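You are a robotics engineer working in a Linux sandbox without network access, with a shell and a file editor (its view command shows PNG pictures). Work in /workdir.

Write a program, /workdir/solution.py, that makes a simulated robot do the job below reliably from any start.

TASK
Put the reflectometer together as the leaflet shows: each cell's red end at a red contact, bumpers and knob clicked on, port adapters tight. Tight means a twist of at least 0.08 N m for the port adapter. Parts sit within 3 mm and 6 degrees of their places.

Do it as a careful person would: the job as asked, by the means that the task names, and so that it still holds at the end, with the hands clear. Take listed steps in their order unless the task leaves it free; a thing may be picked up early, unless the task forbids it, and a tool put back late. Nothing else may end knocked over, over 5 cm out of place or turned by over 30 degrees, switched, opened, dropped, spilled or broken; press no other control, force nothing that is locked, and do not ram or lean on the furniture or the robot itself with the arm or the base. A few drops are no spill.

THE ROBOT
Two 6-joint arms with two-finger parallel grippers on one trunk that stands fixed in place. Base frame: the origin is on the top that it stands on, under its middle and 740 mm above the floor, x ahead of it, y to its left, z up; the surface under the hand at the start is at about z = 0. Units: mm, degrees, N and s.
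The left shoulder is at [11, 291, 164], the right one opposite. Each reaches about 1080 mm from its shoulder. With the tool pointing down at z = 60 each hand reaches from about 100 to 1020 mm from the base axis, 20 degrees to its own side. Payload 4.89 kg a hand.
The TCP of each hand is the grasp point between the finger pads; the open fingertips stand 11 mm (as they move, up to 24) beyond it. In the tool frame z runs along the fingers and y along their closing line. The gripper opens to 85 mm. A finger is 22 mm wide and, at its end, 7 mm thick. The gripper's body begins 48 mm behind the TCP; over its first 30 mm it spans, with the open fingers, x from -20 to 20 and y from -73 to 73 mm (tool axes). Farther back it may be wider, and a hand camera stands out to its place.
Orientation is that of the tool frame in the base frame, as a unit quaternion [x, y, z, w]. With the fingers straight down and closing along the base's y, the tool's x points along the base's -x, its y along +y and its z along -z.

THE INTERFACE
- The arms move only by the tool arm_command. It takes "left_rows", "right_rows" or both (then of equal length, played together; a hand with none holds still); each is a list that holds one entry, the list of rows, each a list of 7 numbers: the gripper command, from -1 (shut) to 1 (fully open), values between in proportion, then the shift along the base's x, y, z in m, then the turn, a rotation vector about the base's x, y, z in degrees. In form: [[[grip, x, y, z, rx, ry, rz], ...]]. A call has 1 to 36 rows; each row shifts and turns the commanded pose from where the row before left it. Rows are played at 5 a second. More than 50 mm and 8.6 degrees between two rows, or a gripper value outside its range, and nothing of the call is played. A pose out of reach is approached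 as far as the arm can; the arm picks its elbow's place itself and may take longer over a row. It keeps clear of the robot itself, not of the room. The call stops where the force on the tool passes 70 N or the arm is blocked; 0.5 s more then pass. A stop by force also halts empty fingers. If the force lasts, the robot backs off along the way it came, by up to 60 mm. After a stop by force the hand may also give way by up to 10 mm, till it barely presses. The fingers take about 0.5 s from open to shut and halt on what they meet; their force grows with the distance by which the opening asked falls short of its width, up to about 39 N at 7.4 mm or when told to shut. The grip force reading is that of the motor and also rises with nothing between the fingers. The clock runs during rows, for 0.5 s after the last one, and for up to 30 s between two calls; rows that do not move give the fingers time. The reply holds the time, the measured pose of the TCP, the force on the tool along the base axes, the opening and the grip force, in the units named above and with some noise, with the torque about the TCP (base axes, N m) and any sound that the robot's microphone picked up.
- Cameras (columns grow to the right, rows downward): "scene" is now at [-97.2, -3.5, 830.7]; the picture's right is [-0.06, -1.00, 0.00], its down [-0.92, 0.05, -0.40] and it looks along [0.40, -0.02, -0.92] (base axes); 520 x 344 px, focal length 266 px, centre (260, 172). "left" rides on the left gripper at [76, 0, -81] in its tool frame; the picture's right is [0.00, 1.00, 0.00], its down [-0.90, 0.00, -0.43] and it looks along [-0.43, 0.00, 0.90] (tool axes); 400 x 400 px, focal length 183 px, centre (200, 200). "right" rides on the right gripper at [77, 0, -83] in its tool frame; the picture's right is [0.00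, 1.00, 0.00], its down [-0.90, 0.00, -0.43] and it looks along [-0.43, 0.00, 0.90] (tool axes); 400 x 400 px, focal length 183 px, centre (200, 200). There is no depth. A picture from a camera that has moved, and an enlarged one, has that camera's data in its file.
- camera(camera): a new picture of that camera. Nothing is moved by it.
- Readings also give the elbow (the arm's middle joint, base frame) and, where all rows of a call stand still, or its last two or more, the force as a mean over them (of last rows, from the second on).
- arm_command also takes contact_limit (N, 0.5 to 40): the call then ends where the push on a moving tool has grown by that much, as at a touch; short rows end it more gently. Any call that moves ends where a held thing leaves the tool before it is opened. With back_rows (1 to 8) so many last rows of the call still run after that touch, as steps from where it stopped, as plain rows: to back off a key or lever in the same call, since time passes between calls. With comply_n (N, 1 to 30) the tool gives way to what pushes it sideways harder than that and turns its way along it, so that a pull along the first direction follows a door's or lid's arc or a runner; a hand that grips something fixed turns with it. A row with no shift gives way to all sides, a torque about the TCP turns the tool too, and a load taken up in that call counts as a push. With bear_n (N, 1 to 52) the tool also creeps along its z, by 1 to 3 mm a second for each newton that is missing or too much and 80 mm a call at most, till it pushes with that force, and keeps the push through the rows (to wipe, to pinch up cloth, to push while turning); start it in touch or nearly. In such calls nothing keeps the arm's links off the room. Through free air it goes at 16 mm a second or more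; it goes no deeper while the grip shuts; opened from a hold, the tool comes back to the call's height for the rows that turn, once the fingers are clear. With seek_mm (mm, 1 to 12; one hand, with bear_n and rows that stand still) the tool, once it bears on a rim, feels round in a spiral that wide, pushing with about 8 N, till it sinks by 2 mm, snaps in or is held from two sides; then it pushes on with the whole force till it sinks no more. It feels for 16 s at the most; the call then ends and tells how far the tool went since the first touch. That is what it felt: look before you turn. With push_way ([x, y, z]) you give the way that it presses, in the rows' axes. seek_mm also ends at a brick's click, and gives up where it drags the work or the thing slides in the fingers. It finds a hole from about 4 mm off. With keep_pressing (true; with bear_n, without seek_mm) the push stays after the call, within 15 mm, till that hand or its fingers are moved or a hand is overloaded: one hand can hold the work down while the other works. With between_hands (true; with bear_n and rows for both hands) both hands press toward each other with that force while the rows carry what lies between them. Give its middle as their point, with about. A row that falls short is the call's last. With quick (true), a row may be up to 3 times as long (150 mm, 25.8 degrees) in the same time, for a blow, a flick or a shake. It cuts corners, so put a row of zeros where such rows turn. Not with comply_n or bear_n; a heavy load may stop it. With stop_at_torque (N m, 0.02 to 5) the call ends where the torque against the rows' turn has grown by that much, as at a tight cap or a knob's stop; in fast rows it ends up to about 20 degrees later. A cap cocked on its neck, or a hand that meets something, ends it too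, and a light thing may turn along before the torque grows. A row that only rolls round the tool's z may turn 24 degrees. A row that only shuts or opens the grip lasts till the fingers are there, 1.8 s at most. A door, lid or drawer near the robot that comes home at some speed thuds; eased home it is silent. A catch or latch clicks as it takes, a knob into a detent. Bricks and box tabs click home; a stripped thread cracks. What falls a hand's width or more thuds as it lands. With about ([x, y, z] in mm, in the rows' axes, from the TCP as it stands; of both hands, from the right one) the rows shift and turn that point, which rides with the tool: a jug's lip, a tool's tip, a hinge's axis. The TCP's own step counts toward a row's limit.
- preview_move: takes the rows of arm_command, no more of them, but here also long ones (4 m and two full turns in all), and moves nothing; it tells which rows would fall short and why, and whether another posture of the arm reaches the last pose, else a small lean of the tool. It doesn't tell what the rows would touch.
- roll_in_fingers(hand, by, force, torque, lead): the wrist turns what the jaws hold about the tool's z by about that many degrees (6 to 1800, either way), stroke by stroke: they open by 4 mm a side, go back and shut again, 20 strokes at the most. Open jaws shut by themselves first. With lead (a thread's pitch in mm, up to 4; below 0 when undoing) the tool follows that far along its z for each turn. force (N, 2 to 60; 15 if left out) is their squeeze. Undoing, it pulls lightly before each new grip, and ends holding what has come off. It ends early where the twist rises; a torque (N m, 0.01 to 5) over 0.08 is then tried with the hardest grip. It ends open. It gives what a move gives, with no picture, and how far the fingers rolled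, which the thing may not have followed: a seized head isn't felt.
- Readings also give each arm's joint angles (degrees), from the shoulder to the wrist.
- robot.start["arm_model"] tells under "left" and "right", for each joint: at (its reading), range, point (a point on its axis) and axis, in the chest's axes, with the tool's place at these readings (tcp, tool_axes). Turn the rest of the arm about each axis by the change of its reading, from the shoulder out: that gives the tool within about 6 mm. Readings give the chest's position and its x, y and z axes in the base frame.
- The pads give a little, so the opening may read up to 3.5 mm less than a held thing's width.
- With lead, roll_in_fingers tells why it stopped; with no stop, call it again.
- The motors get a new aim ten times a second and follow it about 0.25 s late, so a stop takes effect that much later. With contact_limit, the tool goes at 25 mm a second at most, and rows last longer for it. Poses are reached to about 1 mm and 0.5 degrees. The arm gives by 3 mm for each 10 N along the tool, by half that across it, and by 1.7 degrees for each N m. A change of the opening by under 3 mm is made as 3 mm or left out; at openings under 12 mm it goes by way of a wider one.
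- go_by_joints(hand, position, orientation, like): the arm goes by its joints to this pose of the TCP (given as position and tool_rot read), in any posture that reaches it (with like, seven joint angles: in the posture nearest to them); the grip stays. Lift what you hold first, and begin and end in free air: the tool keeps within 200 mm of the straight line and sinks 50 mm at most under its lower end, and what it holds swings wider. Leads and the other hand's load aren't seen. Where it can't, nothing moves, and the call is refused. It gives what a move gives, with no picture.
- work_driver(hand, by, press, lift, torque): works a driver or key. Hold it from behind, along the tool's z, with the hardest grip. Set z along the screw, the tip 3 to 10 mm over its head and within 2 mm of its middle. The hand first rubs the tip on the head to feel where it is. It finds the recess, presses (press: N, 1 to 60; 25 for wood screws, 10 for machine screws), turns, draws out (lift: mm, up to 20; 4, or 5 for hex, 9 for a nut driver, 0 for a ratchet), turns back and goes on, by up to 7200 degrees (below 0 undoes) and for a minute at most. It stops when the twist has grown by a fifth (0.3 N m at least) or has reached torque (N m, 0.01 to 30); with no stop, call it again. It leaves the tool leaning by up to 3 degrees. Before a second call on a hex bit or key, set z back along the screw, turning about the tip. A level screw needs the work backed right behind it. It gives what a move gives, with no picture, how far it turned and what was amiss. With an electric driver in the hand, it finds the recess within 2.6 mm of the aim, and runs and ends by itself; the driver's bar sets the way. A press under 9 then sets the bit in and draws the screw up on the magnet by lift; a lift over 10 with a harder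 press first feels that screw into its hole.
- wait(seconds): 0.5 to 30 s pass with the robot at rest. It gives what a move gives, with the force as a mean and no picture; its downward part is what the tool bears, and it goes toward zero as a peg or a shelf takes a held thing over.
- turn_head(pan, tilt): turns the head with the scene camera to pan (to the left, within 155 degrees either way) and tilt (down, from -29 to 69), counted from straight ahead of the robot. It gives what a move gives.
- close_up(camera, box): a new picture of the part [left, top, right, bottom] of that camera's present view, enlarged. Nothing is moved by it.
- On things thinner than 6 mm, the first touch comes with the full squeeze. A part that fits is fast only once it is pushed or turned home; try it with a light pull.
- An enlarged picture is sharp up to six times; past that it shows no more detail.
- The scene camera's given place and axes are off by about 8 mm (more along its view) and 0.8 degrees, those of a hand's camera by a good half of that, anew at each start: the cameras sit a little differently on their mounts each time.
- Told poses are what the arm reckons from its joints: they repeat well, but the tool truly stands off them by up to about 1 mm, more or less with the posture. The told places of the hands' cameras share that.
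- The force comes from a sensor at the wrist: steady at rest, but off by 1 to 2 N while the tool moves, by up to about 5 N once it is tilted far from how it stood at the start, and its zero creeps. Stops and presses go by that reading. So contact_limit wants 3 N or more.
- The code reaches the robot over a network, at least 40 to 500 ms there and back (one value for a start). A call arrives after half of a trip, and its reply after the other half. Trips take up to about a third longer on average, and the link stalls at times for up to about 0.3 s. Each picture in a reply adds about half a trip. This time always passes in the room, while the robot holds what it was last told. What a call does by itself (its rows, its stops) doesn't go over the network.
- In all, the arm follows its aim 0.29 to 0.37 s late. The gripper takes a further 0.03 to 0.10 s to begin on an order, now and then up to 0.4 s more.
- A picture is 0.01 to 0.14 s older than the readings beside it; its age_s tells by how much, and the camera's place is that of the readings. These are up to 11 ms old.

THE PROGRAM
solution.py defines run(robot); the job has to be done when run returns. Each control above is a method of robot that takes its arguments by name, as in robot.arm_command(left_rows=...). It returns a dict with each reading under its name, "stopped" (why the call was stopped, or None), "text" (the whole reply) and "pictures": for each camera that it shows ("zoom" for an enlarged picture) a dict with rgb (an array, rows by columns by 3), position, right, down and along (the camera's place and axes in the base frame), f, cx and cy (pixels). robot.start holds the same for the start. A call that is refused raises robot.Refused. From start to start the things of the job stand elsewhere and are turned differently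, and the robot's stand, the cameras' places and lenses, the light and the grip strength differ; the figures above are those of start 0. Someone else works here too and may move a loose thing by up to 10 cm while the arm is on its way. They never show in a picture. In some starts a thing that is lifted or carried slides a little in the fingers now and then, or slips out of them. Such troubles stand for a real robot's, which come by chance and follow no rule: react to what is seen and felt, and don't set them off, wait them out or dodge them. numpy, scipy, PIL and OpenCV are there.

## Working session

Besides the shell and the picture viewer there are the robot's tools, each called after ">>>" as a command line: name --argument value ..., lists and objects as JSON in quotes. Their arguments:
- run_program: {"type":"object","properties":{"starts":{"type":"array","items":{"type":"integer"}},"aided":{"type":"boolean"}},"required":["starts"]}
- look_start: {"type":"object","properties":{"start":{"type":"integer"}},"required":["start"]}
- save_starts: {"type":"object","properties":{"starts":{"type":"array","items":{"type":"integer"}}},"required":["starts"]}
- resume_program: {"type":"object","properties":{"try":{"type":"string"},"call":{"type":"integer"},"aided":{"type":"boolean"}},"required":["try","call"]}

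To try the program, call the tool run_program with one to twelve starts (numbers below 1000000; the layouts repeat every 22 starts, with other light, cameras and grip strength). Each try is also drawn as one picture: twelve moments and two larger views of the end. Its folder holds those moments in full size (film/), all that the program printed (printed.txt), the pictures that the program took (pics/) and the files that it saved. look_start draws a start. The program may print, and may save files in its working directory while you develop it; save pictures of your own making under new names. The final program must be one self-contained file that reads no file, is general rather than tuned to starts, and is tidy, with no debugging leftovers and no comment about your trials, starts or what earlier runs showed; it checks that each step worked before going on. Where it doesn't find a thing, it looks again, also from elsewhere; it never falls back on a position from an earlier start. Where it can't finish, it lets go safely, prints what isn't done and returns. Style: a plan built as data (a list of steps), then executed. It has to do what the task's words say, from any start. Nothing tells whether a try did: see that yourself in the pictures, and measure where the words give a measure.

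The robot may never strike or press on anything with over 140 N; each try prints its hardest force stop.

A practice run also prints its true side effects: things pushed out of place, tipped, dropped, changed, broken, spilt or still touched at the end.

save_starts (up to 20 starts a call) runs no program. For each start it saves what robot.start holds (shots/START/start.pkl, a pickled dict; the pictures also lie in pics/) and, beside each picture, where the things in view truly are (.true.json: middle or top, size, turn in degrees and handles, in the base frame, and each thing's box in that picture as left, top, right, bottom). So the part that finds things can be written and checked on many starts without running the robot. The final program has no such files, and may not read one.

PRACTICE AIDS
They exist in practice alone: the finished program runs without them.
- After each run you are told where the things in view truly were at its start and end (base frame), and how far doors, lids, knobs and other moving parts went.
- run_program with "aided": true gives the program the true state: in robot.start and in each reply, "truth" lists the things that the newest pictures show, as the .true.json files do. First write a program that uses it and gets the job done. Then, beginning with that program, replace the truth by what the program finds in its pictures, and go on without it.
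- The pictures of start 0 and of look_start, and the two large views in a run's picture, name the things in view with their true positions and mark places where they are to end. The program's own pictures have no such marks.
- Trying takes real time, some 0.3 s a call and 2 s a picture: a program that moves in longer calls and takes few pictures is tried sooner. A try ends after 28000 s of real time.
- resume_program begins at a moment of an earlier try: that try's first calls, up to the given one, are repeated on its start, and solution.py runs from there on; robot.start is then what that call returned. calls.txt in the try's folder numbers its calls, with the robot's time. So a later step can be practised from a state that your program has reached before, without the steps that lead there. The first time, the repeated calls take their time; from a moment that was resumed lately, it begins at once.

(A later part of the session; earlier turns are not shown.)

```bash
cd /workdir && sed -n 820,1230p solution.py
```

```text
        tinted = np.any([self.masks(tint)[0] if tint in HUES else self.saturation < 0.42
                         for tint in part.tint.split()], axis=0)
        found, strength = [], np.minimum(cv2.blur(strange, (9, 9)), 0.6)
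        for level in (0.13, 0.25, 0.4):
            for middle, _, long, wide in self.patches_in(tinted & (strange > level), 6):
                mismatch = abs(math.log(long * wide / part.size[0] / part.size[1]))
                if mismatch < 2 and long < 2.4 * part.radius + 25:
                    found.append((middle, value(strength, middle) - mismatch / 8))
        for middle, _, long, wide in self.patches_in(norm(sharp_lines(features(self.rgb)), axis=2) > 0.5, 1):
            if ("pale" in part.tint and value(self.saturation, middle) < 0.3 and not value(shaded, middle)
                    and part.size.min() < wide and 0.9 * part.size.max() < long < norm(part.size) + 12):
                found.append((middle, 0.5))
        return [self.view.resting_on([thing.body for thing in things], middle) for middle, _ in likeliest(found)]

    def guesses(self, kind):
        """Rough poses of what might be things of a kind, each with how far off (mm, degrees) it may be."""
        guesses = []
        for middle, yaw, long, wide in itertools.chain(*map(self.patches, kind.tint.split())):
            if (0.6 * kind.size[0] < long < 1.15 * kind.size[0] + 22 and 0.4 * kind.size[1] < wide < kind.size[1] + 26
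                    and all(norm(middle[:2] - pose[:2, 3]) > 5 for pose, _, _ in guesses)):
                swing = kind.period and (90 if long < 1.35 * wide else min(600 / kind.radius, 25))
                guesses += [(at(*middle[:2], 0, yaw + turn), 10 + kind.radius / 8, swing)
                            for turn in (0, 180)[:1 + (kind.period == 360)]]
        return guesses


def confirm(view, kind, pose, others, loose_height=False):
    """Fits a resting thing to a view from a pose close by; gives its pose and how well it is borne out."""
    tilt = 6 if kind is BOARD else 3 * (kind is CELL and loose_height)
    freedom = kind.freedom((20, 20, 10 * loose_height), (tilt, tilt, 20))
    if kind.large:
        pose = fit([view.shrunk(2)], kind.solids, pose, others, freedom, 6).pose
    result = fit([view], kind.solids, pose, others, freedom)
    seen = min(1.0, 2.5 * result.edges / max(len(Outline(view.unbounded(), kind.solids, result.pose, ()).points), 1))
    return result.pose, seen * result.support * min(1.0, likeness(view, kind.solids, result.pose, others) / 0.7)


def find_leaflet(view):
    """The leaflet on its easel, known by the pattern of dark pictures on its paper."""
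    face = np.array(list(itertools.product(range(6, 330, 12), range(-198, 200, 12), [3])))
    ink = np.all(abs(face[:, None, :2] - LEAFLET_PICTURES) < (24, 42), axis=2).any(1) | (face[:, 0] > 303)
    small, found = view.shrunk(8), []
    for x, yaw in itertools.product(range(300, 700, 8), range(-12, 13, 3)):
        places = np.array([(x, y, 0) for y in range(-400, 400, 8)])
        pixels = small.project(carry(at(yaw=yaw) @ LEAFLET_SLOPE, face) + places[:, None])
        seen = sample(small.traits[..., 0], pixels)
        match = unit(seen - seen.mean(1, keepdims=True)) @ unit(ink.mean() - ink)
        found.append((at(*places[match.argmax()], yaw), match.max()))
    pose, match = likeliest(found)[0]
    edges = fit([view.badly_lit(pose[:3, 3], 0.4)], LEAFLET.solids, pose, (), (6, 6, 0, 0, 0, 2), 14)
    return edges.pose if match > 0.45 else None


def find_shell(chart, kind, last_seen=None):
    """The back shell with what has been fitted to it, from two posts diagonally apart or near where it last was."""
    posts = []
    for middle, _, long, _ in chart.patches("orange"):
        if 12 < long < 60 and all(norm(middle - other) > 8 for other in posts):
            posts.append(middle)
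    view, slant, found = chart.view, math.degrees(math.atan2(*POSTS[0][::-1])), []
    for a, b in itertools.combinations((view.on_plane(view.project(post), 22) for post in posts), 2):
        if abs(norm(b - a) / norm(POSTS[0]) - 2) < 0.15:
            for turn in (slant, -slant, 180 + slant, 180 - slant):
                pose = at(*(a + b)[:2] / 2, 0, math.degrees(math.atan2(*(b - a)[1::-1])) + turn)
                found.append(sweep(view.shrunk(2), kind.solids, pose, (), 12, 3))
    for x, y in itertools.product(steps_within(80, 80), repeat=2) if last_seen else ():
        found.append(sweep(view.shrunk(2), kind.solids, shifted(last_seen.pose, (x, y, 0)), (), 58, 6))
    found = [confirm(view, kind, sweep(view, kind.solids, pose, (), 6, 2, 25)[0], (), True)
             for pose, _ in likeliest(found)[:4]]
    return likeliest([(None, 0.5), *found])[0][0]


def find_loose(chart, kind, things):
    """The things of a kind that a chart shows besides the known things, the likeliest first."""
    view, others, trials = chart.view, [thing.body for thing in things], []
    for pose, reach, swing in chart.guesses(kind):
        ray = unit(pose[:3, 3] + UP * chart.z - view.eye)
        owner = cast(others + view.robot, view.eye, ray[None])[2][0]
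        under = things[owner].kind if 0 <= owner < len(things) else None
        if owner < 0 or under in (TRAY, STAND) and kind.tint in HUES or kind.radius > 60 and under in LOOSE:
            floor = 14 if kind is BOARD else 5 * (under in (TRAY, STAND))
            trials.append(sweep(view, kind.solids, shifted(pose, ray * floor / ray[2]), others, reach, swing))
    trials = [confirm(view, kind, pose, others, kind.large)
              for pose, share in likeliest(trials)[:2 * kind.count + 4] if share > 0.15]
    found = []
    for pose, merit in likeliest(trials):
        if merit > 0.5 and all(norm((thing.pose - pose)[:2, 3]) > 0.8 * kind.size[1] for thing in found):
            found.append(Thing(kind, pose))
    return found


def find_slid(view, solids, pads, others, twist):
    """Fits a part that may have slid and pivoted between the pads; a small change is the likelier."""
    sides, steps = (-1.2, 0, 1.2), steps_within(8, 0.6)
    slides = np.array(list(itertools.product(steps, sides, steps))) @ pads[:3, :3].T
    coarse, pitches = view.shrunk(2), sorted(steps_within(20, 2), key=abs)
    slid = [scan(coarse, solids, [pads @ frame(spin([0, pitch, 0]))], slides, others) for pitch in pitches]
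    starts = [pads @ at(y=side) for side in sides] + [start for start, _ in slid[:1] + likeliest(slid[1:])[:3]]
    fits = [fit([view], solids, start, others, (2, 1, 2, 0.5, 3, twist)) for start in starts]
    return max((each for each in fits if each.edges >= 0.5 * max(other.edges for other in fits)),
               key=lambda each: each.support - norm((pads - each.pose) * [0.3, 0.3, 0.3, 0.01]))


def right_way_up(view, thing):
    """A thing's kind, or the kind that it is when turned over, by the print on a box's top or the bore in a foot."""
    part, (long, _, high) = thing.kind.part, thing.kind.size
    if part.twin is None or thing.kind not in (part, part.twin):
        return thing.kind
    grid = np.stack(np.meshgrid(steps_within(0.27 * long, 0.4), steps_within(5.6, 0.4), high), -1)[:, :, 0]
    level = sample(view.traits, view.project(carry(thing.pose, grid)))[..., 0]
    darkness = np.percentile(cv2.morphologyEx(level, cv2.MORPH_BLACKHAT, np.ones((25, 25))), 93)
    return part if (darkness > 0.08) == bool(part.period) else part.twin


def rough_poses(views, kind, point):
    """Poses near a point in which a thing, flat or leaning, matches two views roughly, each with its freedom."""
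    part, top, coarse = kind.part, views[0], [view.shrunk(2) for view in views]
    free, on_bench = kind.freedom((8, 8, 8), (10, 10, 10)), kind.freedom((8, 8, 0.2), (0.5, 0.5, 10))
    limit, stride = (32, 15) if part.large else (45, 20) if part.lies[1:] else (64, 15)
    tilts = {tuple(kind.turns * (*tilt, 0)) for tilt in itertools.product(steps_within(limit, stride), repeat=2)
             if norm(tilt) <= limit}
    seeds, turn = [], min(kind.period, part.period or 360)
    for tilt, z in itertools.product(sorted(tilts), (0, 28)):
        pose = at(*point[:2], z - carry(kind.tilted(tilt), kind.cloud)[:, 2].min()) @ kind.tilted(tilt)
        seeds += [sweep(top, kind.solids, frame(at(yaw=yaw) @ pose, pose[:3, 3]), (), 18 + part.radius / 2, turn and 45)
                  for yaw in range(0, turn or 1, 90)]
    seeds = [(seed, share * min(likeness(top, kind.solids, seed, ()), 0.6)) for seed, share in likeliest(seeds)]
    seeds = [seed for seed, _ in likeliest(seeds)]
    raised = likeliest(fit(coarse, kind.solids, frame(seed, top.on_plane(top.project(seed[:3, 3]), z)), (), free, 5)
                       for seed in seeds[:10] for z in range(0, 60, 10))
    flat = [(seed, on_bench) for seed in seeds if seed[2, 3] < 1 and tilt_of(seed) < 1]
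    return [(rough.pose, free) for rough in raised[:5]] + flat[:4]


def find_fallen(views, part, point, others):
    """The ways in which a part may lie at a point, anyhow and on anything, each with how well two views bear it out."""
    top, fine, trials = views[0], [view.badly_lit(point) for view in views], []
    fine = [view.shrunk(float(view.scale(point)) / 2) for view in fine]
    muted = [view.muted(others) for view in fine]
    for kind in part.lies:
        for start, freedom in rough_poses(muted, kind, point):
            starts = start, sweep(fine[0], kind.solids, start, (), 8, kind.period and 300 / kind.radius)[0]
            pose = likeliest(fit(fine, kind.solids, each, (), freedom) for each in starts)[0].pose
            if carry(pose, kind.cloud)[:, 2].min() > -5:
                support = np.mean([fit([view], kind.solids, pose, (), kind.freedom((0.5,) * 3, (1,) * 3), 1.2).support
                                   for view in fine])
                clear = len(Outline(fine[0], kind.solids, shifted(pose, UP * 2), others).points)
                clear /= max(len(Outline(fine[0].unbounded(), kind.solids, pose, ()).points), 1)
                alike, new = (measure(top, kind.solids, pose, others) for measure in (likeness, novelty))
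                merit = support * np.minimum([alike / 0.7, clear / 0.6, 0.5 + new], 1).prod()
                merit += 0.15 * new + 0.05 * (freedom[2] < 1)
                trials.append((Thing(kind, pose, True), merit - tilt_of(pose) / 400))
    return likeliest(trials)


# --------------------------------------------------------------------------- the arms

UPPER_ARM, FOREARM, SIDESTEP, WRIST_LINK, TOOL_LENGTH = 425, 392, 134, 100, 242
DOWN = frame(np.diag([-1.0, 1.0, -1.0]))
HEAD_POST = np.array([[0, 0, 0, 55], *([5 - z / 9, 0, z, 27] for z in range(40, 600, 25))], float)


class Setback(Exception):
    """Something did not go as planned, and the step has to be taken up again."""


class Lost(Setback):
    """A part has left the fingers or the place where it lay; it was last known to be near a point."""

    def __init__(self, message, point):
        super().__init__(message)
        self.point = point


def tip_reach(opening):
    """How far the fingertips stand beyond the TCP."""
    return math.sqrt(57 ** 2 - (opening / 2 - 6) ** 2) - 33


@functools.lru_cache(maxsize=64)
def hand_boxes(opening):
    """The hand in its tool frame: pads, fingers, knuckles and links on both sides, then body, camera and wrist."""
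    half, tip = opening / 2, tip_reach(opening)
    side = np.array([[(-11, half, tip - 37), (11, half + 7.3, tip)],
                     [(-8, half + 7, tip - 12), (8, half + 10.3, tip - 4)],
                     [(-8, half + 7, tip - 37), (8, half + 13.3, tip - 12)],
                     [(-19, half + 1, tip - 62), (19, half + 28, tip - 36)],
                     [(-19, 0, -90), (19, max(61, half + 31), -48)]])
    middle = [[(-38, -43, -142), (38, 43, -70)], [(38, -24, -125), (98, 24, -84)], [(-45, -45, -300), (45, 45, -140)]]
    return np.concatenate([side, np.sort(side * [1, -1, 1], axis=1), middle])


def lowest_of_hand(tool, opening):
    return (hand_boxes(opening) * tool[2, :3]).min(1).sum(1).min() + tool[2, 3]


def hand_solids(opening):
    return [box(*(low + high)[:2] / 2, *(high - low)[:2] + 1, low[2], high[2] + 0.8, "finger")
            for low, high in hand_boxes(opening + 1)[:-3]]


def between(start, end, share):
    return frame(spin(share * spin_of(end @ inv(start))) @ start[:3, :3], start[:3, 3] + share * (end - start)[:3, 3])


class Arm:
    """One arm with its gripper and camera, what it was last told and what it holds."""

    def __init__(self, rig, name):
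        self.rig, self.name, self.side = rig, name, 1 if name == "right" else -1
        self.shoulder = np.add(rig.state["arm_model"][name]["point"][0], rig.state["chest position"])
        self.aim, self.grip, self.barred = self.pose, 1.0, []
        self.mount, self.gain, self.calibrated = np.eye(4), None, False
        self.held, self.hold, self.width = None, None, 0.0
        picture = rig.state["pictures"].get(name) or rig.call("camera", camera=name)["pictures"][name]
        self.lens = View(picture, self.mount)
        self.camera = inv(self.pose) @ self.lens.told
        self.rest = self.pose_at([-160 * self.side, 430, 300, 0, 0, 0])
        self.resting_limbs = self.limbs(self.rest)

    @property
    def pose(self):
        return frame(Rotation.from_quat(self.reading("tool_rot")).as_matrix(), self.reading("position"))

    @property
    def load(self):
        return Thing(self.held, self.pose @ self.hold, True)

    def reading(self, what):
        return self.rig.state[f"{self.name}_{what}"]

    def posture(self, tool):
        """A tool pose as the arm's heading, its reach, the height, the wrist's roll and the tool's slant."""
        x, y, _ = tool[:3, 3] - TOOL_LENGTH * tool[:3, 2] - self.shoulder
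        reach = math.sqrt(max(x * x + y * y - SIDESTEP ** 2, 0))
        heading = wrap(math.degrees(math.atan2(y, x) - self.side * math.atan2(SIDESTEP, reach)))
        axes = at(yaw=-heading)[:3, :3] @ tool[:3, :3]
        link = unit(np.array([-axes[2, 2], 0, axes[0, 2]]))
        roll = math.degrees(math.atan2(-link @ axes[:, 1], -link @ axes[:, 0]))
        return np.array([heading, reach, tool[2, 3], roll, *axes[:2, 2]])

    def pose_at(self, posture):
        heading, reach, height, roll, x, y = posture
        along = np.array([x, y, -math.sqrt(1 - x * x - y * y)])
        back = unit(np.array([along[2], 0, -along[0]]))
        tool = frame(np.column_stack([back, np.cross(along, back), along]),
                     (reach + TOOL_LENGTH * x, self.side * SIDESTEP + TOOL_LENGTH * y, height))
        return at(*self.shoulder[:2], 0, heading) @ tool @ at(yaw=-roll)

    def limbs(self, tool):
        """Balls (x, y, z, radius) that fill the arm from its foot to its wrist, or None if out of reach."""
        heading, reach, _, roll, x, _ = self.posture(tool)
        link, level = unit(np.array([-tool[2, 2], x])), self.shoulder[2]
        out, up = np.array([reach, tool[2, 3] - TOOL_LENGTH * tool[2, 2] - level]) - WRIST_LINK * link
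        span = math.hypot(out, up)
        if not 157 < span < 805 or reach < 60 or abs(roll) > 171 or tool[2, 2] > -0.45:
            return None
        angle = math.atan2(up, out) + math.acos((span ** 2 + UPPER_ARM ** 2 - FOREARM ** 2) / (2 * span * UPPER_ARM))
        ahead, above = UPPER_ARM * math.cos(angle), level + UPPER_ARM * math.sin(angle)
        joints = np.array([[0, 0, 0, 76], [0, 0, 70, 60], [0, 0, level, 60], [0, 138, level, 62],
                           [ahead, 138, above, 58], [ahead, 7, above, 55],
                           [out, 7, level + up, 42], [out, SIDESTEP, level + up, 50]], float)
        balls = np.vstack([np.linspace(a, b, int(norm(b - a) / 35) + 2) for a, b in zip(joints, joints[1:])])
        return np.c_[carry(at(*self.shoulder[:2], 0, heading), balls[:, :3] * [1, self.side, 1]), balls[:, 3]]

    def swing(self, start, end):
        """The way between two poses that turns the arm about its foot, as a function of the share gone."""
        a, b = self.posture(start), self.posture(end)
        return lambda share: self.pose_at(a + share * (b - a))

    def rows(self, poses, start):
        return [[self.grip, *((b - a)[:3, 3] / 1000).tolist(), *spin_of(b @ inv(a)).tolist()]
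                for a, b in zip([start, *poses], poses)]

    def play(self, poses, **options):
        """Leads the tool through poses, one to a row; tells whether it got to the last."""
        for first in range(0, len(poses), 36):
            rows = self.rows(poses[first:first + 36], self.aim)
            stopped = self.rig.call("arm_command", **{self.name + "_rows": [rows]}, **options)["stopped"]
            self.aim = poses[first + len(rows) - 1]
            if stopped or norm((self.aim - self.pose)[:3, 3]) > 25:
                self.aim, stopped = self.pose, stopped or "it fell behind"
            if self.held and ("left the tool" in (stopped or "") or self.reading("opening") < 0.4 * self.width):
                kind, self.held = self.held, None
                raise Lost(f"the {kind.name} slipped out of the fingers", self.pose[:3, 3])
            if stopped:
                return False
        return True

    def path(self, start, end, pace, first=5):
        """Poses, one to a row, that gather speed and slow down again between two poses."""
        near = norm((end - start)[:3, 3]) < 100 and norm(spin_of(end @ inv(start))) < 10
        way = functools.partial(between, start, end) if near else self.swing(start, end)
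        rows = np.array(self.rows([way(i / 12) for i in range(1, 13)], start))
        length = 12.6 * max(1000 * norm(rows[:, 1:4], axis=1).max(), 5.5 * norm(rows[:, 4:], axis=1).max())
        for count in itertools.count(1):
            speed = np.minimum(12 * np.minimum(np.arange(count), np.arange(count)[::-1]) + first, pace)
            if speed.sum() >= length:
                return [way(share) for share in np.cumsum(speed) / speed.sum()]

    def go(self, *goals, pace=45.0):
        """Moves through free air by way of the goals, and notes where that way turns out to be barred."""
        for _ in range(3):
            poses = [pose for ends in zip([self.aim, *goals], goals) for pose in self.path(*ends, pace)]
            if not self.play(poses + poses[-1:]):
                reached = np.argmin([apart(pose, self.pose) for pose in poses])
                goals = [pose for pose in poses[reached + 1:] if apart(pose, self.pose) > 25]
                break
            miss = inv(self.aim) @ self.pose
            if norm(miss[:3, 3]) < 2.5 and norm(spin_of(miss)) < 1.5:
                self.aim = between(self.aim, self.pose, 0.2)
                return
            self.aim, goals = self.pose, goals[-1:]
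        self.barred += goals[:1]
        raise Setback(f"the {self.name} arm did not get where it was sent")

    def creep(self, goal, pace, limit):
        """Moves straight toward a pose until the push on the tool grows by limit; tells whether it got there."""
        count = max(1, math.ceil(norm((goal - self.aim)[:3, 3]) / pace))
        poses = [between(self.aim, goal, (i + 1) / count) for i in range(count)]
        if self.play(poses, contact_limit=limit) and norm((goal - self.pose)[:3, 3]) < 4:
            return True
        self.aim = self.pose
        return False

    def yielding(self, tool, **arguments):
        """Makes a call in which the arm goes its own way, and reckons where that has left its aim."""
        reply = self.rig.call(tool, **arguments)
        self.aim = shifted(self.pose, -0.35 * UP * max(0, self.reading("wrist_force")[2]))
        return reply

    def bear(self, force, rows=3, **options):
        """Presses straight down."""
        return self.yielding("arm_command", **{self.name + "_rows": [self.rows([self.aim] * rows, self.aim)]},
                             bear_n=force, push_way=[0, 0, -1], **options)

    def can_go(self, *goals):
        """Asks the robot whether it could pass through the goals without meeting itself."""
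        poses = []
        for start, end in zip([self.aim, *goals], goals):
            change = abs(self.posture(end) - self.posture(start))
            count = 1 + int(max(change[0] / 22, change[3] / 70))
            poses += [self.swing(start, end)((i + 1) / count) for i in range(count)]
        try:
            return "fall short" not in self.rig.robot.preview_move(
                **{self.name + "_rows": [self.rows(poses[:36], self.aim)]})["text"]
        except self.rig.robot.Refused:
            return True

    def set_opening(self, opening):
        """Sets the opening that the fingers take during the next move."""
        self.grip = float(np.clip(opening / 42.5 - 1, -1, 1))

    def jaws(self, opening):
        self.set_opening(opening)
        self.play([self.aim])
        return self.reading("opening")

    def lens_at(self, tool):
        """The hand's camera as it would stand with the tool in a pose, to tell what it would have in view."""
        self.lens.told, self.lens.robot = tool @ self.camera, [(hand_solids(self.reading("opening")), tool)]
        self.lens.set_mount(self.mount)
        return self.lens

    def look(self, points=None, margin=0.0):
        """A picture from the hand's camera, enlarged to the points and a margin (mm) round them."""
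        if points is None:
            picture = self.rig.call("camera", camera=self.name)["pictures"][self.name]
        else:
            lens = self.lens_at(self.pose)
            pixels, spare = lens.project(points), margin * lens.scale(points)[:, None]
            low, high = np.maximum((pixels - spare).min(0), 0), np.minimum((pixels + spare).max(0), lens.size)
            side = int(np.clip(max(high - low), lens.size[0] / 6 + 1, lens.size[0] * 0.8))
            left, top = (int(v) for v in np.clip((low + high - side) / 2, 0, lens.size - side))
            picture = self.rig.call("close_up", camera=self.name,
                                    box=[left, top, left + side, top + side])["pictures"]["zoom"]
        if self.gain is None:
            self.gain = white_balance(View(picture, self.mount))
        view = View(picture, self.mount, self.gain)
        view.robot = [(hand_solids(self.reading("opening")), self.pose)]
        return view


class Rig:
    """The robot with its latest readings, its two arms and the camera on its head."""

    def __init__(self, robot):
        self.robot, self.state = robot, dict(robot.start)
        self.arms = [Arm(self, "right"), Arm(self, "left")]
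        self.mount = np.eye(4)

    def call(self, tool, **arguments):
        try:
            reply = getattr(self.robot, tool)(**arguments)
        except self.robot.Refused as refusal:
            raise Setback(f"{tool} was refused: {refusal}") from refusal
        self.state.update(reply)
        return reply

    def other(self, arm):
        return self.arms[arm is self.arms[0]]

    def overview(self, zoom=4):
        """The bench as the head sees it, pieced together from enlarged pictures."""
        whole = self.call("camera", camera="scene")["pictures"]["scene"]
        plain, rgb = View(whole, self.mount), cv2.resize(np.float32(whole["rgb"]), None, fx=zoom, fy=zoom)
        tile = plain.size // zoom
        far, near = plain.project([[640, 0, 0], [-40, 0, 0]])[:, 1]
        for top in np.linspace(far, near - tile[1], math.ceil((near - far) / tile[1] - 0.15)):
            middle = plain.on_plane([plain.centre[0], top + tile[1] / 2], 0)[0]
            first, last = plain.project([[middle, 620, 0], [middle, -620, 0]])[:, 0]
```

```bash
cd /workdir && sed -n 1230,1650p solution.py
```

```text
            first, last = plain.project([[middle, 620, 0], [middle, -620, 0]])[:, 0]
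            count = math.ceil((last - first) / tile[0])
            for left in np.linspace(first, last - tile[0], count):
                x, y = (int(v) for v in np.clip([left, top], 0, plain.size - tile))
                part = self.call("close_up", camera="scene",
                                 box=[x, y, x + int(tile[0]), y + int(tile[1])])["pictures"]["zoom"]
                exposure = plain.rgb[y:y + tile[1], x:x + tile[0]].mean() / np.mean(part["rgb"])
                k = zoom * whole["f"] / part["f"]
                warp = [[k, 0, zoom * whole["cx"] - 0.5 - k * (part["cx"] - 0.5)],
                        [0, k, zoom * whole["cy"] - 0.5 - k * (part["cy"] - 0.5)]]
                cv2.warpAffine(np.float32(part["rgb"] * exposure), np.array(warp), rgb.shape[1::-1], rgb,
                               borderMode=cv2.BORDER_TRANSPARENT)
        picture = dict(whole, rgb=rgb, **{key: zoom * whole[key] for key in ("f", "cx", "cy")})
        return View(picture, self.mount, white_balance(plain))


# --------------------------------------------------------------------------- what is where

class Bench:
    """What is known to lie where: the leaflet, the loose things and the work with the parts fitted to it."""

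    def __init__(self, arms):
        self.arms, self.leaflet, self.work, self.loose = arms, None, None, []
        self.fitted = [Thing(BACK, np.eye(4))]

    @property
    def things(self):
        return [thing for thing in (self.leaflet, self.work, *self.loose) if thing]

    @property
    def ceiling(self):
        """A height that clears everything but the leaflet."""
        return max([44] + [thing.cloud[:, 2].max() for thing in self.things if thing is not self.leaflet]) + 14

    def bodies(self, but=None):
        return [thing.body for thing in self.things if thing is not but]

    def obstacles(self, but=None, above=-np.inf):
        points = np.vstack([np.empty((0, 3))] + [thing.cloud for thing in self.things if thing is not but])
        return points[points[:, 2] > above]

    def near(self, pose, kind, but=None):
        """The points of things that a hand working at a part in this pose could meet."""
        points = self.obstacles(but, pose[2, 3] - 25)
        return points[norm(points[:, :2] - pose[:2, 3], axis=1) < kind.radius + 50 + 2 * points[:, 2]]

    def is_under(self, point):
        """Whether a point is over the bench's top, and not where the robot stands on it."""
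        feet = np.array([(0, 0), *(arm.shoulder[:2] for arm in self.arms)])
        aside = abs(point[1] - self.leaflet.pose[1, 3])
        return aside < BEFORE_LEAFLET[1, 1] and norm(feet - point[:2], axis=1).min() > 72

    def could_lie(self, thing):
        """Whether a thing that seems to have been seen is neither in the air nor in another."""
        kind, points = thing.kind, self.obstacles(self.leaflet)
        return (min(thing.cloud[:, 2].min(), gap(kind.bounds, thing.pose, points)) < 7
                and gap(kind.bounds * [0.6, 0.6, 1], thing.pose, points) > -4 - 20 * kind.large)

    def missing(self, part):
        kinds = [thing.kind for thing in self.fitted + self.loose] + [arm.held for arm in self.arms if arm.held]
        return part.count - sum(kind.part is part for kind in kinds)

    def seat_of(self, step):
        return self.work.pose @ next(part.pose for part in self.fitted if part.kind is step.base) @ step.seat

    def seats_of(self, step):
        """A step's seat in each of the turns that leave its part looking the same."""
        return [self.seat_of(step) @ at(yaw=yaw) for yaw in range(0, 360, step.kind.period or 15)]

    def misfit(self, step, pose):
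        """How far a pose is from a step's seat: sideways (mm), upward (mm) and in angle (degrees)."""
        off = inv(self.seat_of(step)) @ pose
        turn = abs(wrap(yaw_of(off), step.kind.period)) if step.kind.period else 0
        return norm(off[:2, 3]), off[2, 3], max(turn, tilt_of(off))

    def is_at_seat(self, step, thing):
        aside, up, angle = self.misfit(step, thing.pose)
        return thing.kind is step.kind and aside < 5 and up < step.rest + 2.5 and angle < 4

    def fit(self, step, thing):
        """Makes a loose thing that sits in a step's seat a part of the work."""
        seat = self.seat_of(step)
        if thing.kind.large:
            off = inv(seat) @ thing.pose
            seat = seat @ at(*np.clip(off[:2, 3], -1.2, 1.2), 0, np.clip(yaw_of(off), -0.7, 0.7))
        self.loose.remove(thing)
        self.fitted.append(Thing(thing.kind, inv(self.work.pose) @ seat))
        self.work.kind = Kind("work", [solid.moved(part.pose) for part in self.fitted for solid in part.kind.solids],
                              "orange", 360)


# --------------------------------------------------------------------------- planning moves

# A way to take a thing: at what cost, by which arm and grip, the tool's pose in the thing's frame, the kind
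# that is then carried and its pose in the tool, and whether it can go straight to its seat.
Pick = namedtuple("Pick", "cost arm grip grasp kind hold direct")
FOOT_ROOM = 112


def grasp_pose(kind, grip, turn, lean=0, low=False):
    """The tool's pose in a part's frame. A leaning tool leans away from its camera, the pads upright."""
    sine = math.sin(math.radians(lean))
    offset, floor = min(6.0, 15 * sine), max(1.8, grip.z / 2) if low and not kind.large else grip.z
    tips = at(grip.x, grip.y, floor + (11 - offset) * sine, grip.yaw + turn)
    return tips @ frame(spin([0, lean, 0])) @ DOWN @ at(offset, 0, -tip_reach(grip.width))


def grasps(thing, grip, lean, direct):
    """The tool's poses in a thing's frame, each with the kind that is then carried and its pose in the tool.

    The direct way with a tipped part is a leaning grasp that can be swung over to right it.
    """
    kind = thing.kind
    if kind.righted and direct:
        (righted, tipping), sine, cosine = kind.righted, math.sin(math.radians(lean)), math.cos(math.radians(lean))
        tips = at(yaw=grip.yaw) @ at(1 + 11 * cosine - righted.size[2] / 2, 0, 1.8 + 11 * sine)
        pose = tips @ frame(spin([0, lean, 0])) @ DOWN @ at(z=-tip_reach(grip.width), yaw=180 * (lean < 45))
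        turns = range(0, 360, kind.period or 15) if lean > 30 and grip is kind.grips[0] else ()
        return [(at(yaw=turn) @ pose, righted, inv(pose) @ tipping) for turn in turns]
    if direct and lean > 35 * bool(kind.period):
        return []
    poses = [grasp_pose(kind, grip, turn, lean, not direct and tilt_of(thing.pose) < 4)
             for turn in range(0, 360, 180 if kind.period else 15)]
    return [(pose, kind, inv(pose)) for pose in poses]


def makeshift_grasps(thing):
    """Grips, each with the tool's pose in the thing's frame, that take a thing wherever it may stand out."""
    cloud, down = thing.kind.cloud, -thing.pose[2, :3]
    cloud = cloud[cloud @ down < max(cloud @ down) - 3.5]
    closings = [UP, -UP, *(at(yaw=yaw)[:3, 0] for yaw in range(0, 360, 90 if thing.kind.period else 15))]
    for closing, lean in itertools.product(closings, steps_within(40, 20)):
        across, side = cloud @ closing, unit(np.cross(closing, down))
        width, middle = np.ptp(across), (across.max() + across.min()) / 2
        if width < 66 and abs(closing @ down) < 0.8:
            axes = frame(np.column_stack([side, closing, np.cross(side, closing)]) @ spin([0, lean, 0]))
            x, _, z = carry(inv(axes), cloud[abs(across - middle) > width / 2 - 0.5]).T
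            for shift, depth in itertools.product(steps_within(max(np.ptp(x) / 2, 6), 6), (5, 10)):
                along = (x.max() + x.min()) / 2 + shift
                tips = axes @ at(along, middle, z[abs(x - along) < 7].min(initial=z.max()) + depth)
                cost = abs(shift) / 7 + (10 - depth) / 2 + 20 * (1 - axes[:3, 2] @ down) + 8 * (axes[2, 2] > -0.5)
                yield Grip(*tips[:3, 3], 0, width, cost, 6), tips @ at(z=-tip_reach(width))


def cheapest(options):
    """Of (cost, ...) options those that are possible, the cheapest first."""
    return sorted((option for option in options if option[0] < np.inf), key=lambda option: option[0])


class Planner:
    """Chooses poses and ways that keep a hand clear of things and of the robot, and travels those ways."""

    def __init__(self, rig, bench):
        self.rig, self.bench, self.failures = rig, bench, []

    def forget_failures(self):
        self.failures = []
        for arm in self.rig.arms:
            arm.barred = []

    # ---- keeping clear

    def room(self, arm, tool):
        """How far the hand and its load are from the robot itself; far below 0 if the pose is out of reach."""
        limbs, other = arm.limbs(tool), self.rig.other(arm)
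        if limbs is None:
            return -1000.0
        balls, leaflet = np.vstack([HEAD_POST, other.resting_limbs]), self.bench.leaflet
        gaps = [(norm(limbs[:, None, :3] - balls[:, :3], axis=2) - limbs[:, 3:] - balls[:, 3]).min()]
        gaps += [apart(tool, barred) - 20 for barred in arm.barred]
        if leaflet:
            gaps.append(gap(LEAFLET_FACE, leaflet.pose @ LEAFLET_SLOPE, limbs[:, :3], limbs[:, 3]) - 15)
        balls, wrist = np.vstack([balls, limbs[:-9]]), limbs[-9:]
        if wrist[-1, 2] < 175:
            gaps += [gap(thing.kind.bounds, thing.pose, wrist[:, :3], wrist[:, 3] + 25)
                     for thing in self.bench.things if thing is not leaflet] + [wrist[-1, 2] - 90]
        if arm.held:
            gaps.append(gap(arm.held.bounds, tool @ arm.hold, balls[:, :3], balls[:, 3]) + 15)
        return min(*gaps, gap(hand_boxes(60), tool, balls[:, :3], balls[:, 3]))

    def strain(self, arm, tool, opening, points, slack=2.0):
        """The cost of working at a pose: 0 with room all round, infinite where the hand surely does not fit."""
        room = self.room(arm, tool) if lowest_of_hand(tool, opening) > 0 else 0
        clear = gap(hand_boxes(opening), tool, points) if room > 5 else -np.inf
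        if clear < -slack:
            return np.inf
        failed = sum(arm is by and norm((tool - tried)[:3, 3]) < 25
                     and norm(spin_of(tool @ inv(tried)) * [3, 3, 1]) < 28 for by, tried in self.failures)
        stretch = max(0, norm(tool[:2, 3] - arm.shoulder[:2]) - 600)
        return max(0, 32 - room) / 2 + max(0, 10 - clear) ** 2 / 8 + 20 * (clear < 0) + 25 * failed + stretch / 20

    def effort(self, arm, tool):
        return abs(arm.posture(tool) - arm.posture(arm.aim)) @ [0.02, 0, 0, 0.006, 0, 0]

    def backed_off(self, tool):
        """The tool drawn back along its fingers until they are above everything."""
        return tool @ at(z=min(0, (self.bench.ceiling + 26 - tool[2, 3]) / tool[2, 2]))

    def hover(self, tool, kind, hold):
        """The tool raised until the part in it is above everything else."""
        return shifted(tool, UP * max(0, self.bench.ceiling - carry(tool @ hold, kind.cloud)[:, 2].min()))

    def way_out(self, arm):
        """The poses that take a hand up from among things, its load first drawn away from the arms' feet."""
        if not arm.held:
            slanted = self.backed_off(arm.aim)
            rise = (slanted - arm.aim)[2, 3]
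            best = max(slanted, shifted(arm.aim, UP * rise),
                       key=lambda pose: (min(self.room(arm, pose), 8), self.is_free(arm, [arm.aim, pose])))
            return [best] if rise > 3 else []
        if self.hover(arm.aim, arm.held, arm.hold)[2, 3] < arm.aim[2, 3] + 5:
            return []
        poses = []
        for foot in (each.shoulder for each in self.rig.arms):
            spokes = (carry(arm.aim @ arm.hold, arm.held.cloud) - foot) * [1, 1, 0]
            spoke = spokes[norm(spokes, axis=1).argmin()]
            if norm(spoke) < FOOT_ROOM:
                poses = [shifted(arm.aim, UP * 10), shifted(arm.aim, UP * 12 + FOOT_ROOM * unit(spoke) - spoke)]
        last = [arm.aim, *poses][-1]
        straight = self.hover(last, arm.held, arm.hold)
        slanted = self.hover(self.backed_off(shifted(last, UP * 18)), arm.held, arm.hold)
        if min(self.clearance(arm, slanted), 10) > self.clearance(arm, straight) + 2:
            return [*poses, shifted(last, UP * 18), slanted]
        return [*poses, straight]

    def clearance(self, arm, tool, points=None):
        """How far, up to 20 mm, the hand and its load are from everything high enough to be met on the way."""
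        points = self.bench.obstacles(above=30) if points is None else points
        points = points[norm(points[:, :2] - tool[:2, 3], axis=1) < 240]
        load = gap(arm.held.bounds, tool @ arm.hold, points) + 6 if arm.held else np.inf
        short_of_easel = (self.bench.leaflet.pose - tool)[0, 3] + 140 if self.bench.leaflet else np.inf
        return min(self.room(arm, tool) - 5, load, gap(hand_boxes(60), tool, points), short_of_easel, 20)

    def is_free(self, arm, poses):
        """Whether a way through poses keeps its distance, or at least gains it from either end."""
        points, tools = self.bench.obstacles(above=30), poses[:1]
        for ends in zip(poses, poses[1:]):
            tools += arm.path(*ends, 40, 40)
        first, last = (self.clearance(arm, tool, points) for tool in (tools[0], tools[-1]))
        return all(self.clearance(arm, tools[i], points) >= min(first + i - 4, last + len(tools) - i - 5, 14)
                   for i in sorted(range(len(tools)), key=lambda index: index % 5))

    def route(self, arm, start, goal):
        """The poses to pass on a short way between two poses that keeps clear of everything."""
        ends, options = np.array([arm.posture(start), arm.posture(goal)]), [(0, [])]
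        reaches = None, 520, 440, 380, 320, ends[:, 1].min()
        for lift, reach, roll in itertools.product((0, 50, 120, 260), reaches, ((0, 1), (0, 0), (1, 1))):
            vias = ends + [0, 0, lift, 0, 0, 0]
            vias[:, 1], vias[:, 2], vias[:, 3] = reach or vias[:, 1], np.minimum(vias[:, 2], 340), ends[roll, 3]
            legs = np.diff([ends[0], *vias, ends[1]], axis=0) * [8, 1, 1, 4, 0, 0]
            options.append((norm(legs, axis=1).sum(), [arm.pose_at(posture) for posture in vias]))
        for _, vias in cheapest(options):
            if self.is_free(arm, [start, *vias, goal]):
                return [*vias, goal]
        raise Setback(f"the {arm.name} arm has no free way")

    def way(self, arm, goal):
        """The way from among things to a pose in free air; out of a tight corner it leads over the bench's middle."""
        first = self.way_out(arm)
        start = [arm.aim, *first][-1]
        with contextlib.suppress(Setback):
            return [*first, *self.route(arm, start, goal)]
        middle = arm.pose_at([45 * arm.side, 450, max(start[2, 3], 150), *arm.posture(start)[3:]])
        return [*first, *self.route(arm, start, middle), *self.route(arm, middle, goal)]

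    def travel(self, arm, goal):
        """Takes a hand from wherever it is to a pose in free air, the other arm out of its way."""
        self.park(self.rig.other(arm))
        if norm((arm.aim - goal)[:3, 3]) > 2 or norm(spin_of(goal @ inv(arm.aim))) > 1:
            arm.go(*self.way(arm, goal))

    def park(self, arm):
        if norm((arm.aim - arm.rest)[:3, 3]) > 20:
            high = shifted(arm.aim, UP * max(0, 330 - arm.aim[2, 3]))
            arm.go(*(self.way(arm, arm.rest) if self.bench.leaflet else [high, *self.route(arm, high, arm.rest)]))

    def allows(self, arm, *poses):
        """Whether the robot agrees that an arm can go through poses; if not, the last is shunned from now on."""
        self.park(self.rig.other(arm))
        with contextlib.suppress(Setback):
            if arm.can_go(*self.way(arm, poses[0]), *poses[1:]):
                return True
        self.failures.append((arm, poses[-1]))
        return False

    # ---- choosing poses

    def easiest(self, tools, opening, points, toll=lambda tool: 0):
        """The arm and the one of these tool poses with which work is easiest."""
        options = [(self.strain(arm, tool, opening, points) + self.strain(arm, self.backed_off(tool), opening, ())
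                    + self.effort(arm, tool) + toll(tool), arm, tool)
                   for arm in self.rig.arms if not arm.held for tool in tools]
        for _, arm, tool in cheapest(options)[:12]:
            if self.allows(arm, self.backed_off(tool), tool):
                return arm, tool
        raise Setback("neither hand can get there")

    def deliveries(self, arm, thing, hold, width, places):
        """The costs and poses of those places that an arm can bring a thing to, the best first."""
        kind, points, options = thing.kind, self.bench.near(places[0], thing.kind, thing), []
        for place in places:
            tool = place @ inv(hold)
            cost = self.strain(arm, tool, width + 4, points)
            if cost < np.inf:
                cost += self.strain(arm, self.hover(tool, kind, hold), width, ())
            options.append((cost + (self.effort(arm, tool) if arm.held else abs(arm.posture(tool)[3]) / 150), place))
        return cheapest(options)

    def access(self, arm, thing, grip, grasp, points):
        """The cost of getting an open hand to a grasp of a thing."""
        tool, opening, slack = thing.pose @ grasp, grip.width + grip.spare - 1, 2 if thing.seen_close else 8
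        cost = self.strain(arm, tool, opening, points, slack)
        if cost < np.inf:
            cost += self.strain(arm, self.backed_off(tool), opening, points[points[:, 2] > 40], slack)
        return cost + self.effort(arm, tool)

    def picks(self, thing, step, detour, leans=(0, 15, 25, 35, 45, 55)):
        """The ways to take a thing by its grips, the best first. The detour is the cost of setting it down first."""
        kind, picks = thing.kind, []
        seats, points = self.bench.seats_of(step), self.bench.near(thing.pose, kind, thing)
        for lean, direct in itertools.product(leans, (True, False)):
            toll = 0 if direct and kind.righted else lean / 3 + 10 * bool(lean) + (0 if direct else detour)
            if min([999, *(pick.cost for pick in picks)]) < toll:
                continue
            for arm, grip in itertools.product(self.rig.arms, kind.grips):
                onward, to_seat = None, direct and not kind.righted
                for grasp, carried, hold in grasps(thing, grip, lean, direct):
                    cost = self.access(arm, thing, grip, grasp, points) + toll + grip.cost
                    if cost < np.inf and (onward is None or kind.period):
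                        onward = self.deliveries(arm, thing, hold, grip.width, seats) if to_seat else [(0,)]
                    if cost < np.inf and onward:
                        cost += max(0, onward[0][0] - 12) + onward[0][0] / 4
                        picks.append(Pick(cost, arm, grip, grasp, carried, hold, to_seat))
        return cheapest(picks)

    def best_pick(self, thing, step, detour):
        """The best way to take a thing, if there is any; one that lies awkwardly may be taken anyhow."""
        picks, toll = self.picks(thing, step, detour)[:1], 28 - 10 * thing.tries
        points = self.bench.near(thing.pose, thing.kind, thing)
        hemmed_in = all(gap(hand_boxes(pick.grip.width + 8), thing.pose @ pick.grasp, points) < 1 for pick in picks)
        awkward = hemmed_in or thing.tries > 2 or tilt_of(thing.pose) > 4 or thing.pose[2, 3] > 9
        makeshifts = makeshift_grasps(thing) if awkward and not thing.kind.large else ()
        for cost, grip, grasp in cheapest((toll + grip.cost, grip, grasp) for grip, grasp in makeshifts):
            if picks and picks[0].cost < cost:
                break
            picks = cheapest(picks + [Pick(cost + self.access(arm, thing, grip, grasp, points), arm, grip, grasp,
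                                           thing.kind, inv(grasp), False) for arm in self.rig.arms])[:1]
        return picks[0] if picks else None

    def lookout(self, arm, tool, thing):
        """A pose near a tool pose at a thing from which the camera sees that as nearly from above as it can."""
        looking = tool if (tool @ arm.camera)[2, 2] < -0.82 else at(*tool[:3, 3], yaw_of(tool)) @ DOWN
        lifted = shifted(self.backed_off(looking), UP * max(0, thing.kind.radius - 60))
        across = (thing.pose - lifted @ arm.camera)[:3, 3] + lifted[:3, 0] * max(0, thing.kind.radius - 40) * 0.8
        for share in (0.9, 0.6, 0.3):
            pose = shifted(lifted, across * [share, share, 0])
            if self.room(arm, pose) > 32 and gap(hand_boxes(70), pose, self.bench.obstacles(above=40)) > 10:
                return pose
        return self.backed_off(tool)

    def beside(self, arm, seat):
        """A place next to a seat over which a large part can be held without hiding the work from the camera."""
        options = [(1000, seat)]
        for place in (seat @ at(x, y) for x in (-150, -60, 0, 60, 150) for y in (-140, 0, 140)):
            tool = self.hover(place @ inv(arm.hold), arm.held, arm.hold)
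            shown = Outline(arm.lens_at(tool), *self.bench.work.body, [(arm.held.solids, tool @ arm.hold)], most=9999)
            cost = self.strain(arm, tool, 30, ()) + norm((place - seat)[:2, 3]) / 10 - min(len(shown.points), 1400) / 25
            options.append((cost - 10 * self.clearance(arm, tool), place))
        return cheapest(options)[0][1]

    def free_spots(self, arm, points):
        """The costs and middles of a few free patches of the bench near what an arm holds."""
        low, spots, chosen = points[points[:, 2] < 150, :2], [], []
        for spot in np.array(list(itertools.product(range(130, 470, 20), range(-400, 401, 20)))):
            feet = min(norm(spot - each.shoulder[:2]) for each in self.rig.arms)
            if feet > 280 and norm(spot) > 190 and norm(spot - arm.shoulder[:2]) < 680:
                free = norm(low - spot, axis=1).min() - arm.held.size[1] / 2
                spots.append((max(0, 60 - free) + norm(arm.aim[:2, 3] - spot) / 40 + abs(spot[1]) / 60, spot))
        for cost, spot in cheapest(spots):
            if len(chosen) < 16 and all(norm(spot - other) > 30 for _, other in chosen):
                chosen.append((cost, spot))
        return chosen

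    def clearing(self, arm, step):
        """The costs and poses of free places where an arm can set its load down to be taken again."""
        kind, held, grasp, points = arm.held, arm.load.pose, inv(arm.hold), self.bench.obstacles()[::3]
        lean = 180 - tilt_of(grasp)
        lying = frame(spin(unit(np.cross(UP, grasp[:3, 2])) * (lean - 50) * (lean > 56)))
        height = max(-carry(lying, kind.cloud)[:, 2].min(), 0.5 - lowest_of_hand(lying @ grasp, arm.width + 10))
        options, weighed = [], []
        for cost, spot in self.free_spots(arm, points):
            close, turns = points[norm(points[:, :2] - spot, axis=1) < 260], []
            for place in (at(*spot, height, turn) @ lying for turn in range(-180, 180, 20)):
                free = min(gap(kind.bounds, place, close), 35)
                strain = self.strain(arm, place @ grasp, arm.width + 10, close) if free > 6 else np.inf
                if strain < np.inf:
                    strain += self.strain(arm, self.backed_off(place @ grasp), arm.width + 10, ())
                turns.append((cost / 2 + strain + norm(spin_of(place @ inv(held))) / 60 + (35 - free) / 2, place))
            options += cheapest(turns)[:13 if kind.righted else 4:3]
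        for cost, place in cheapest(options):
            if all(cost < best for best, _ in weighed):
                onward = self.picks(Thing(kind, place, True), step, np.inf, (35, 55) if kind.righted else (0,))
                weighed.append((cost + (max(0, onward[0].cost - 8) if onward else 60), place))
        return cheapest(weighed)


# --------------------------------------------------------------------------- looking

GAZES = [(0, 64), (12, 67), (-12, 67), (0, 57)]


class Scout:
    """Keeps the bench's list of things true, with the cameras of the head and of the hands."""

    def __init__(self, rig, bench, planner):
        self.rig, self.bench, self.planner, self.phantoms, self.vain_surveys = rig, bench, planner, [], 0

    def is_phantom(self, thing):
        """Whether a closer look has twice failed to show such a thing at that place."""
        return thing.count_in([other for other in self.phantoms if other.kind is thing.kind]) > 1
```

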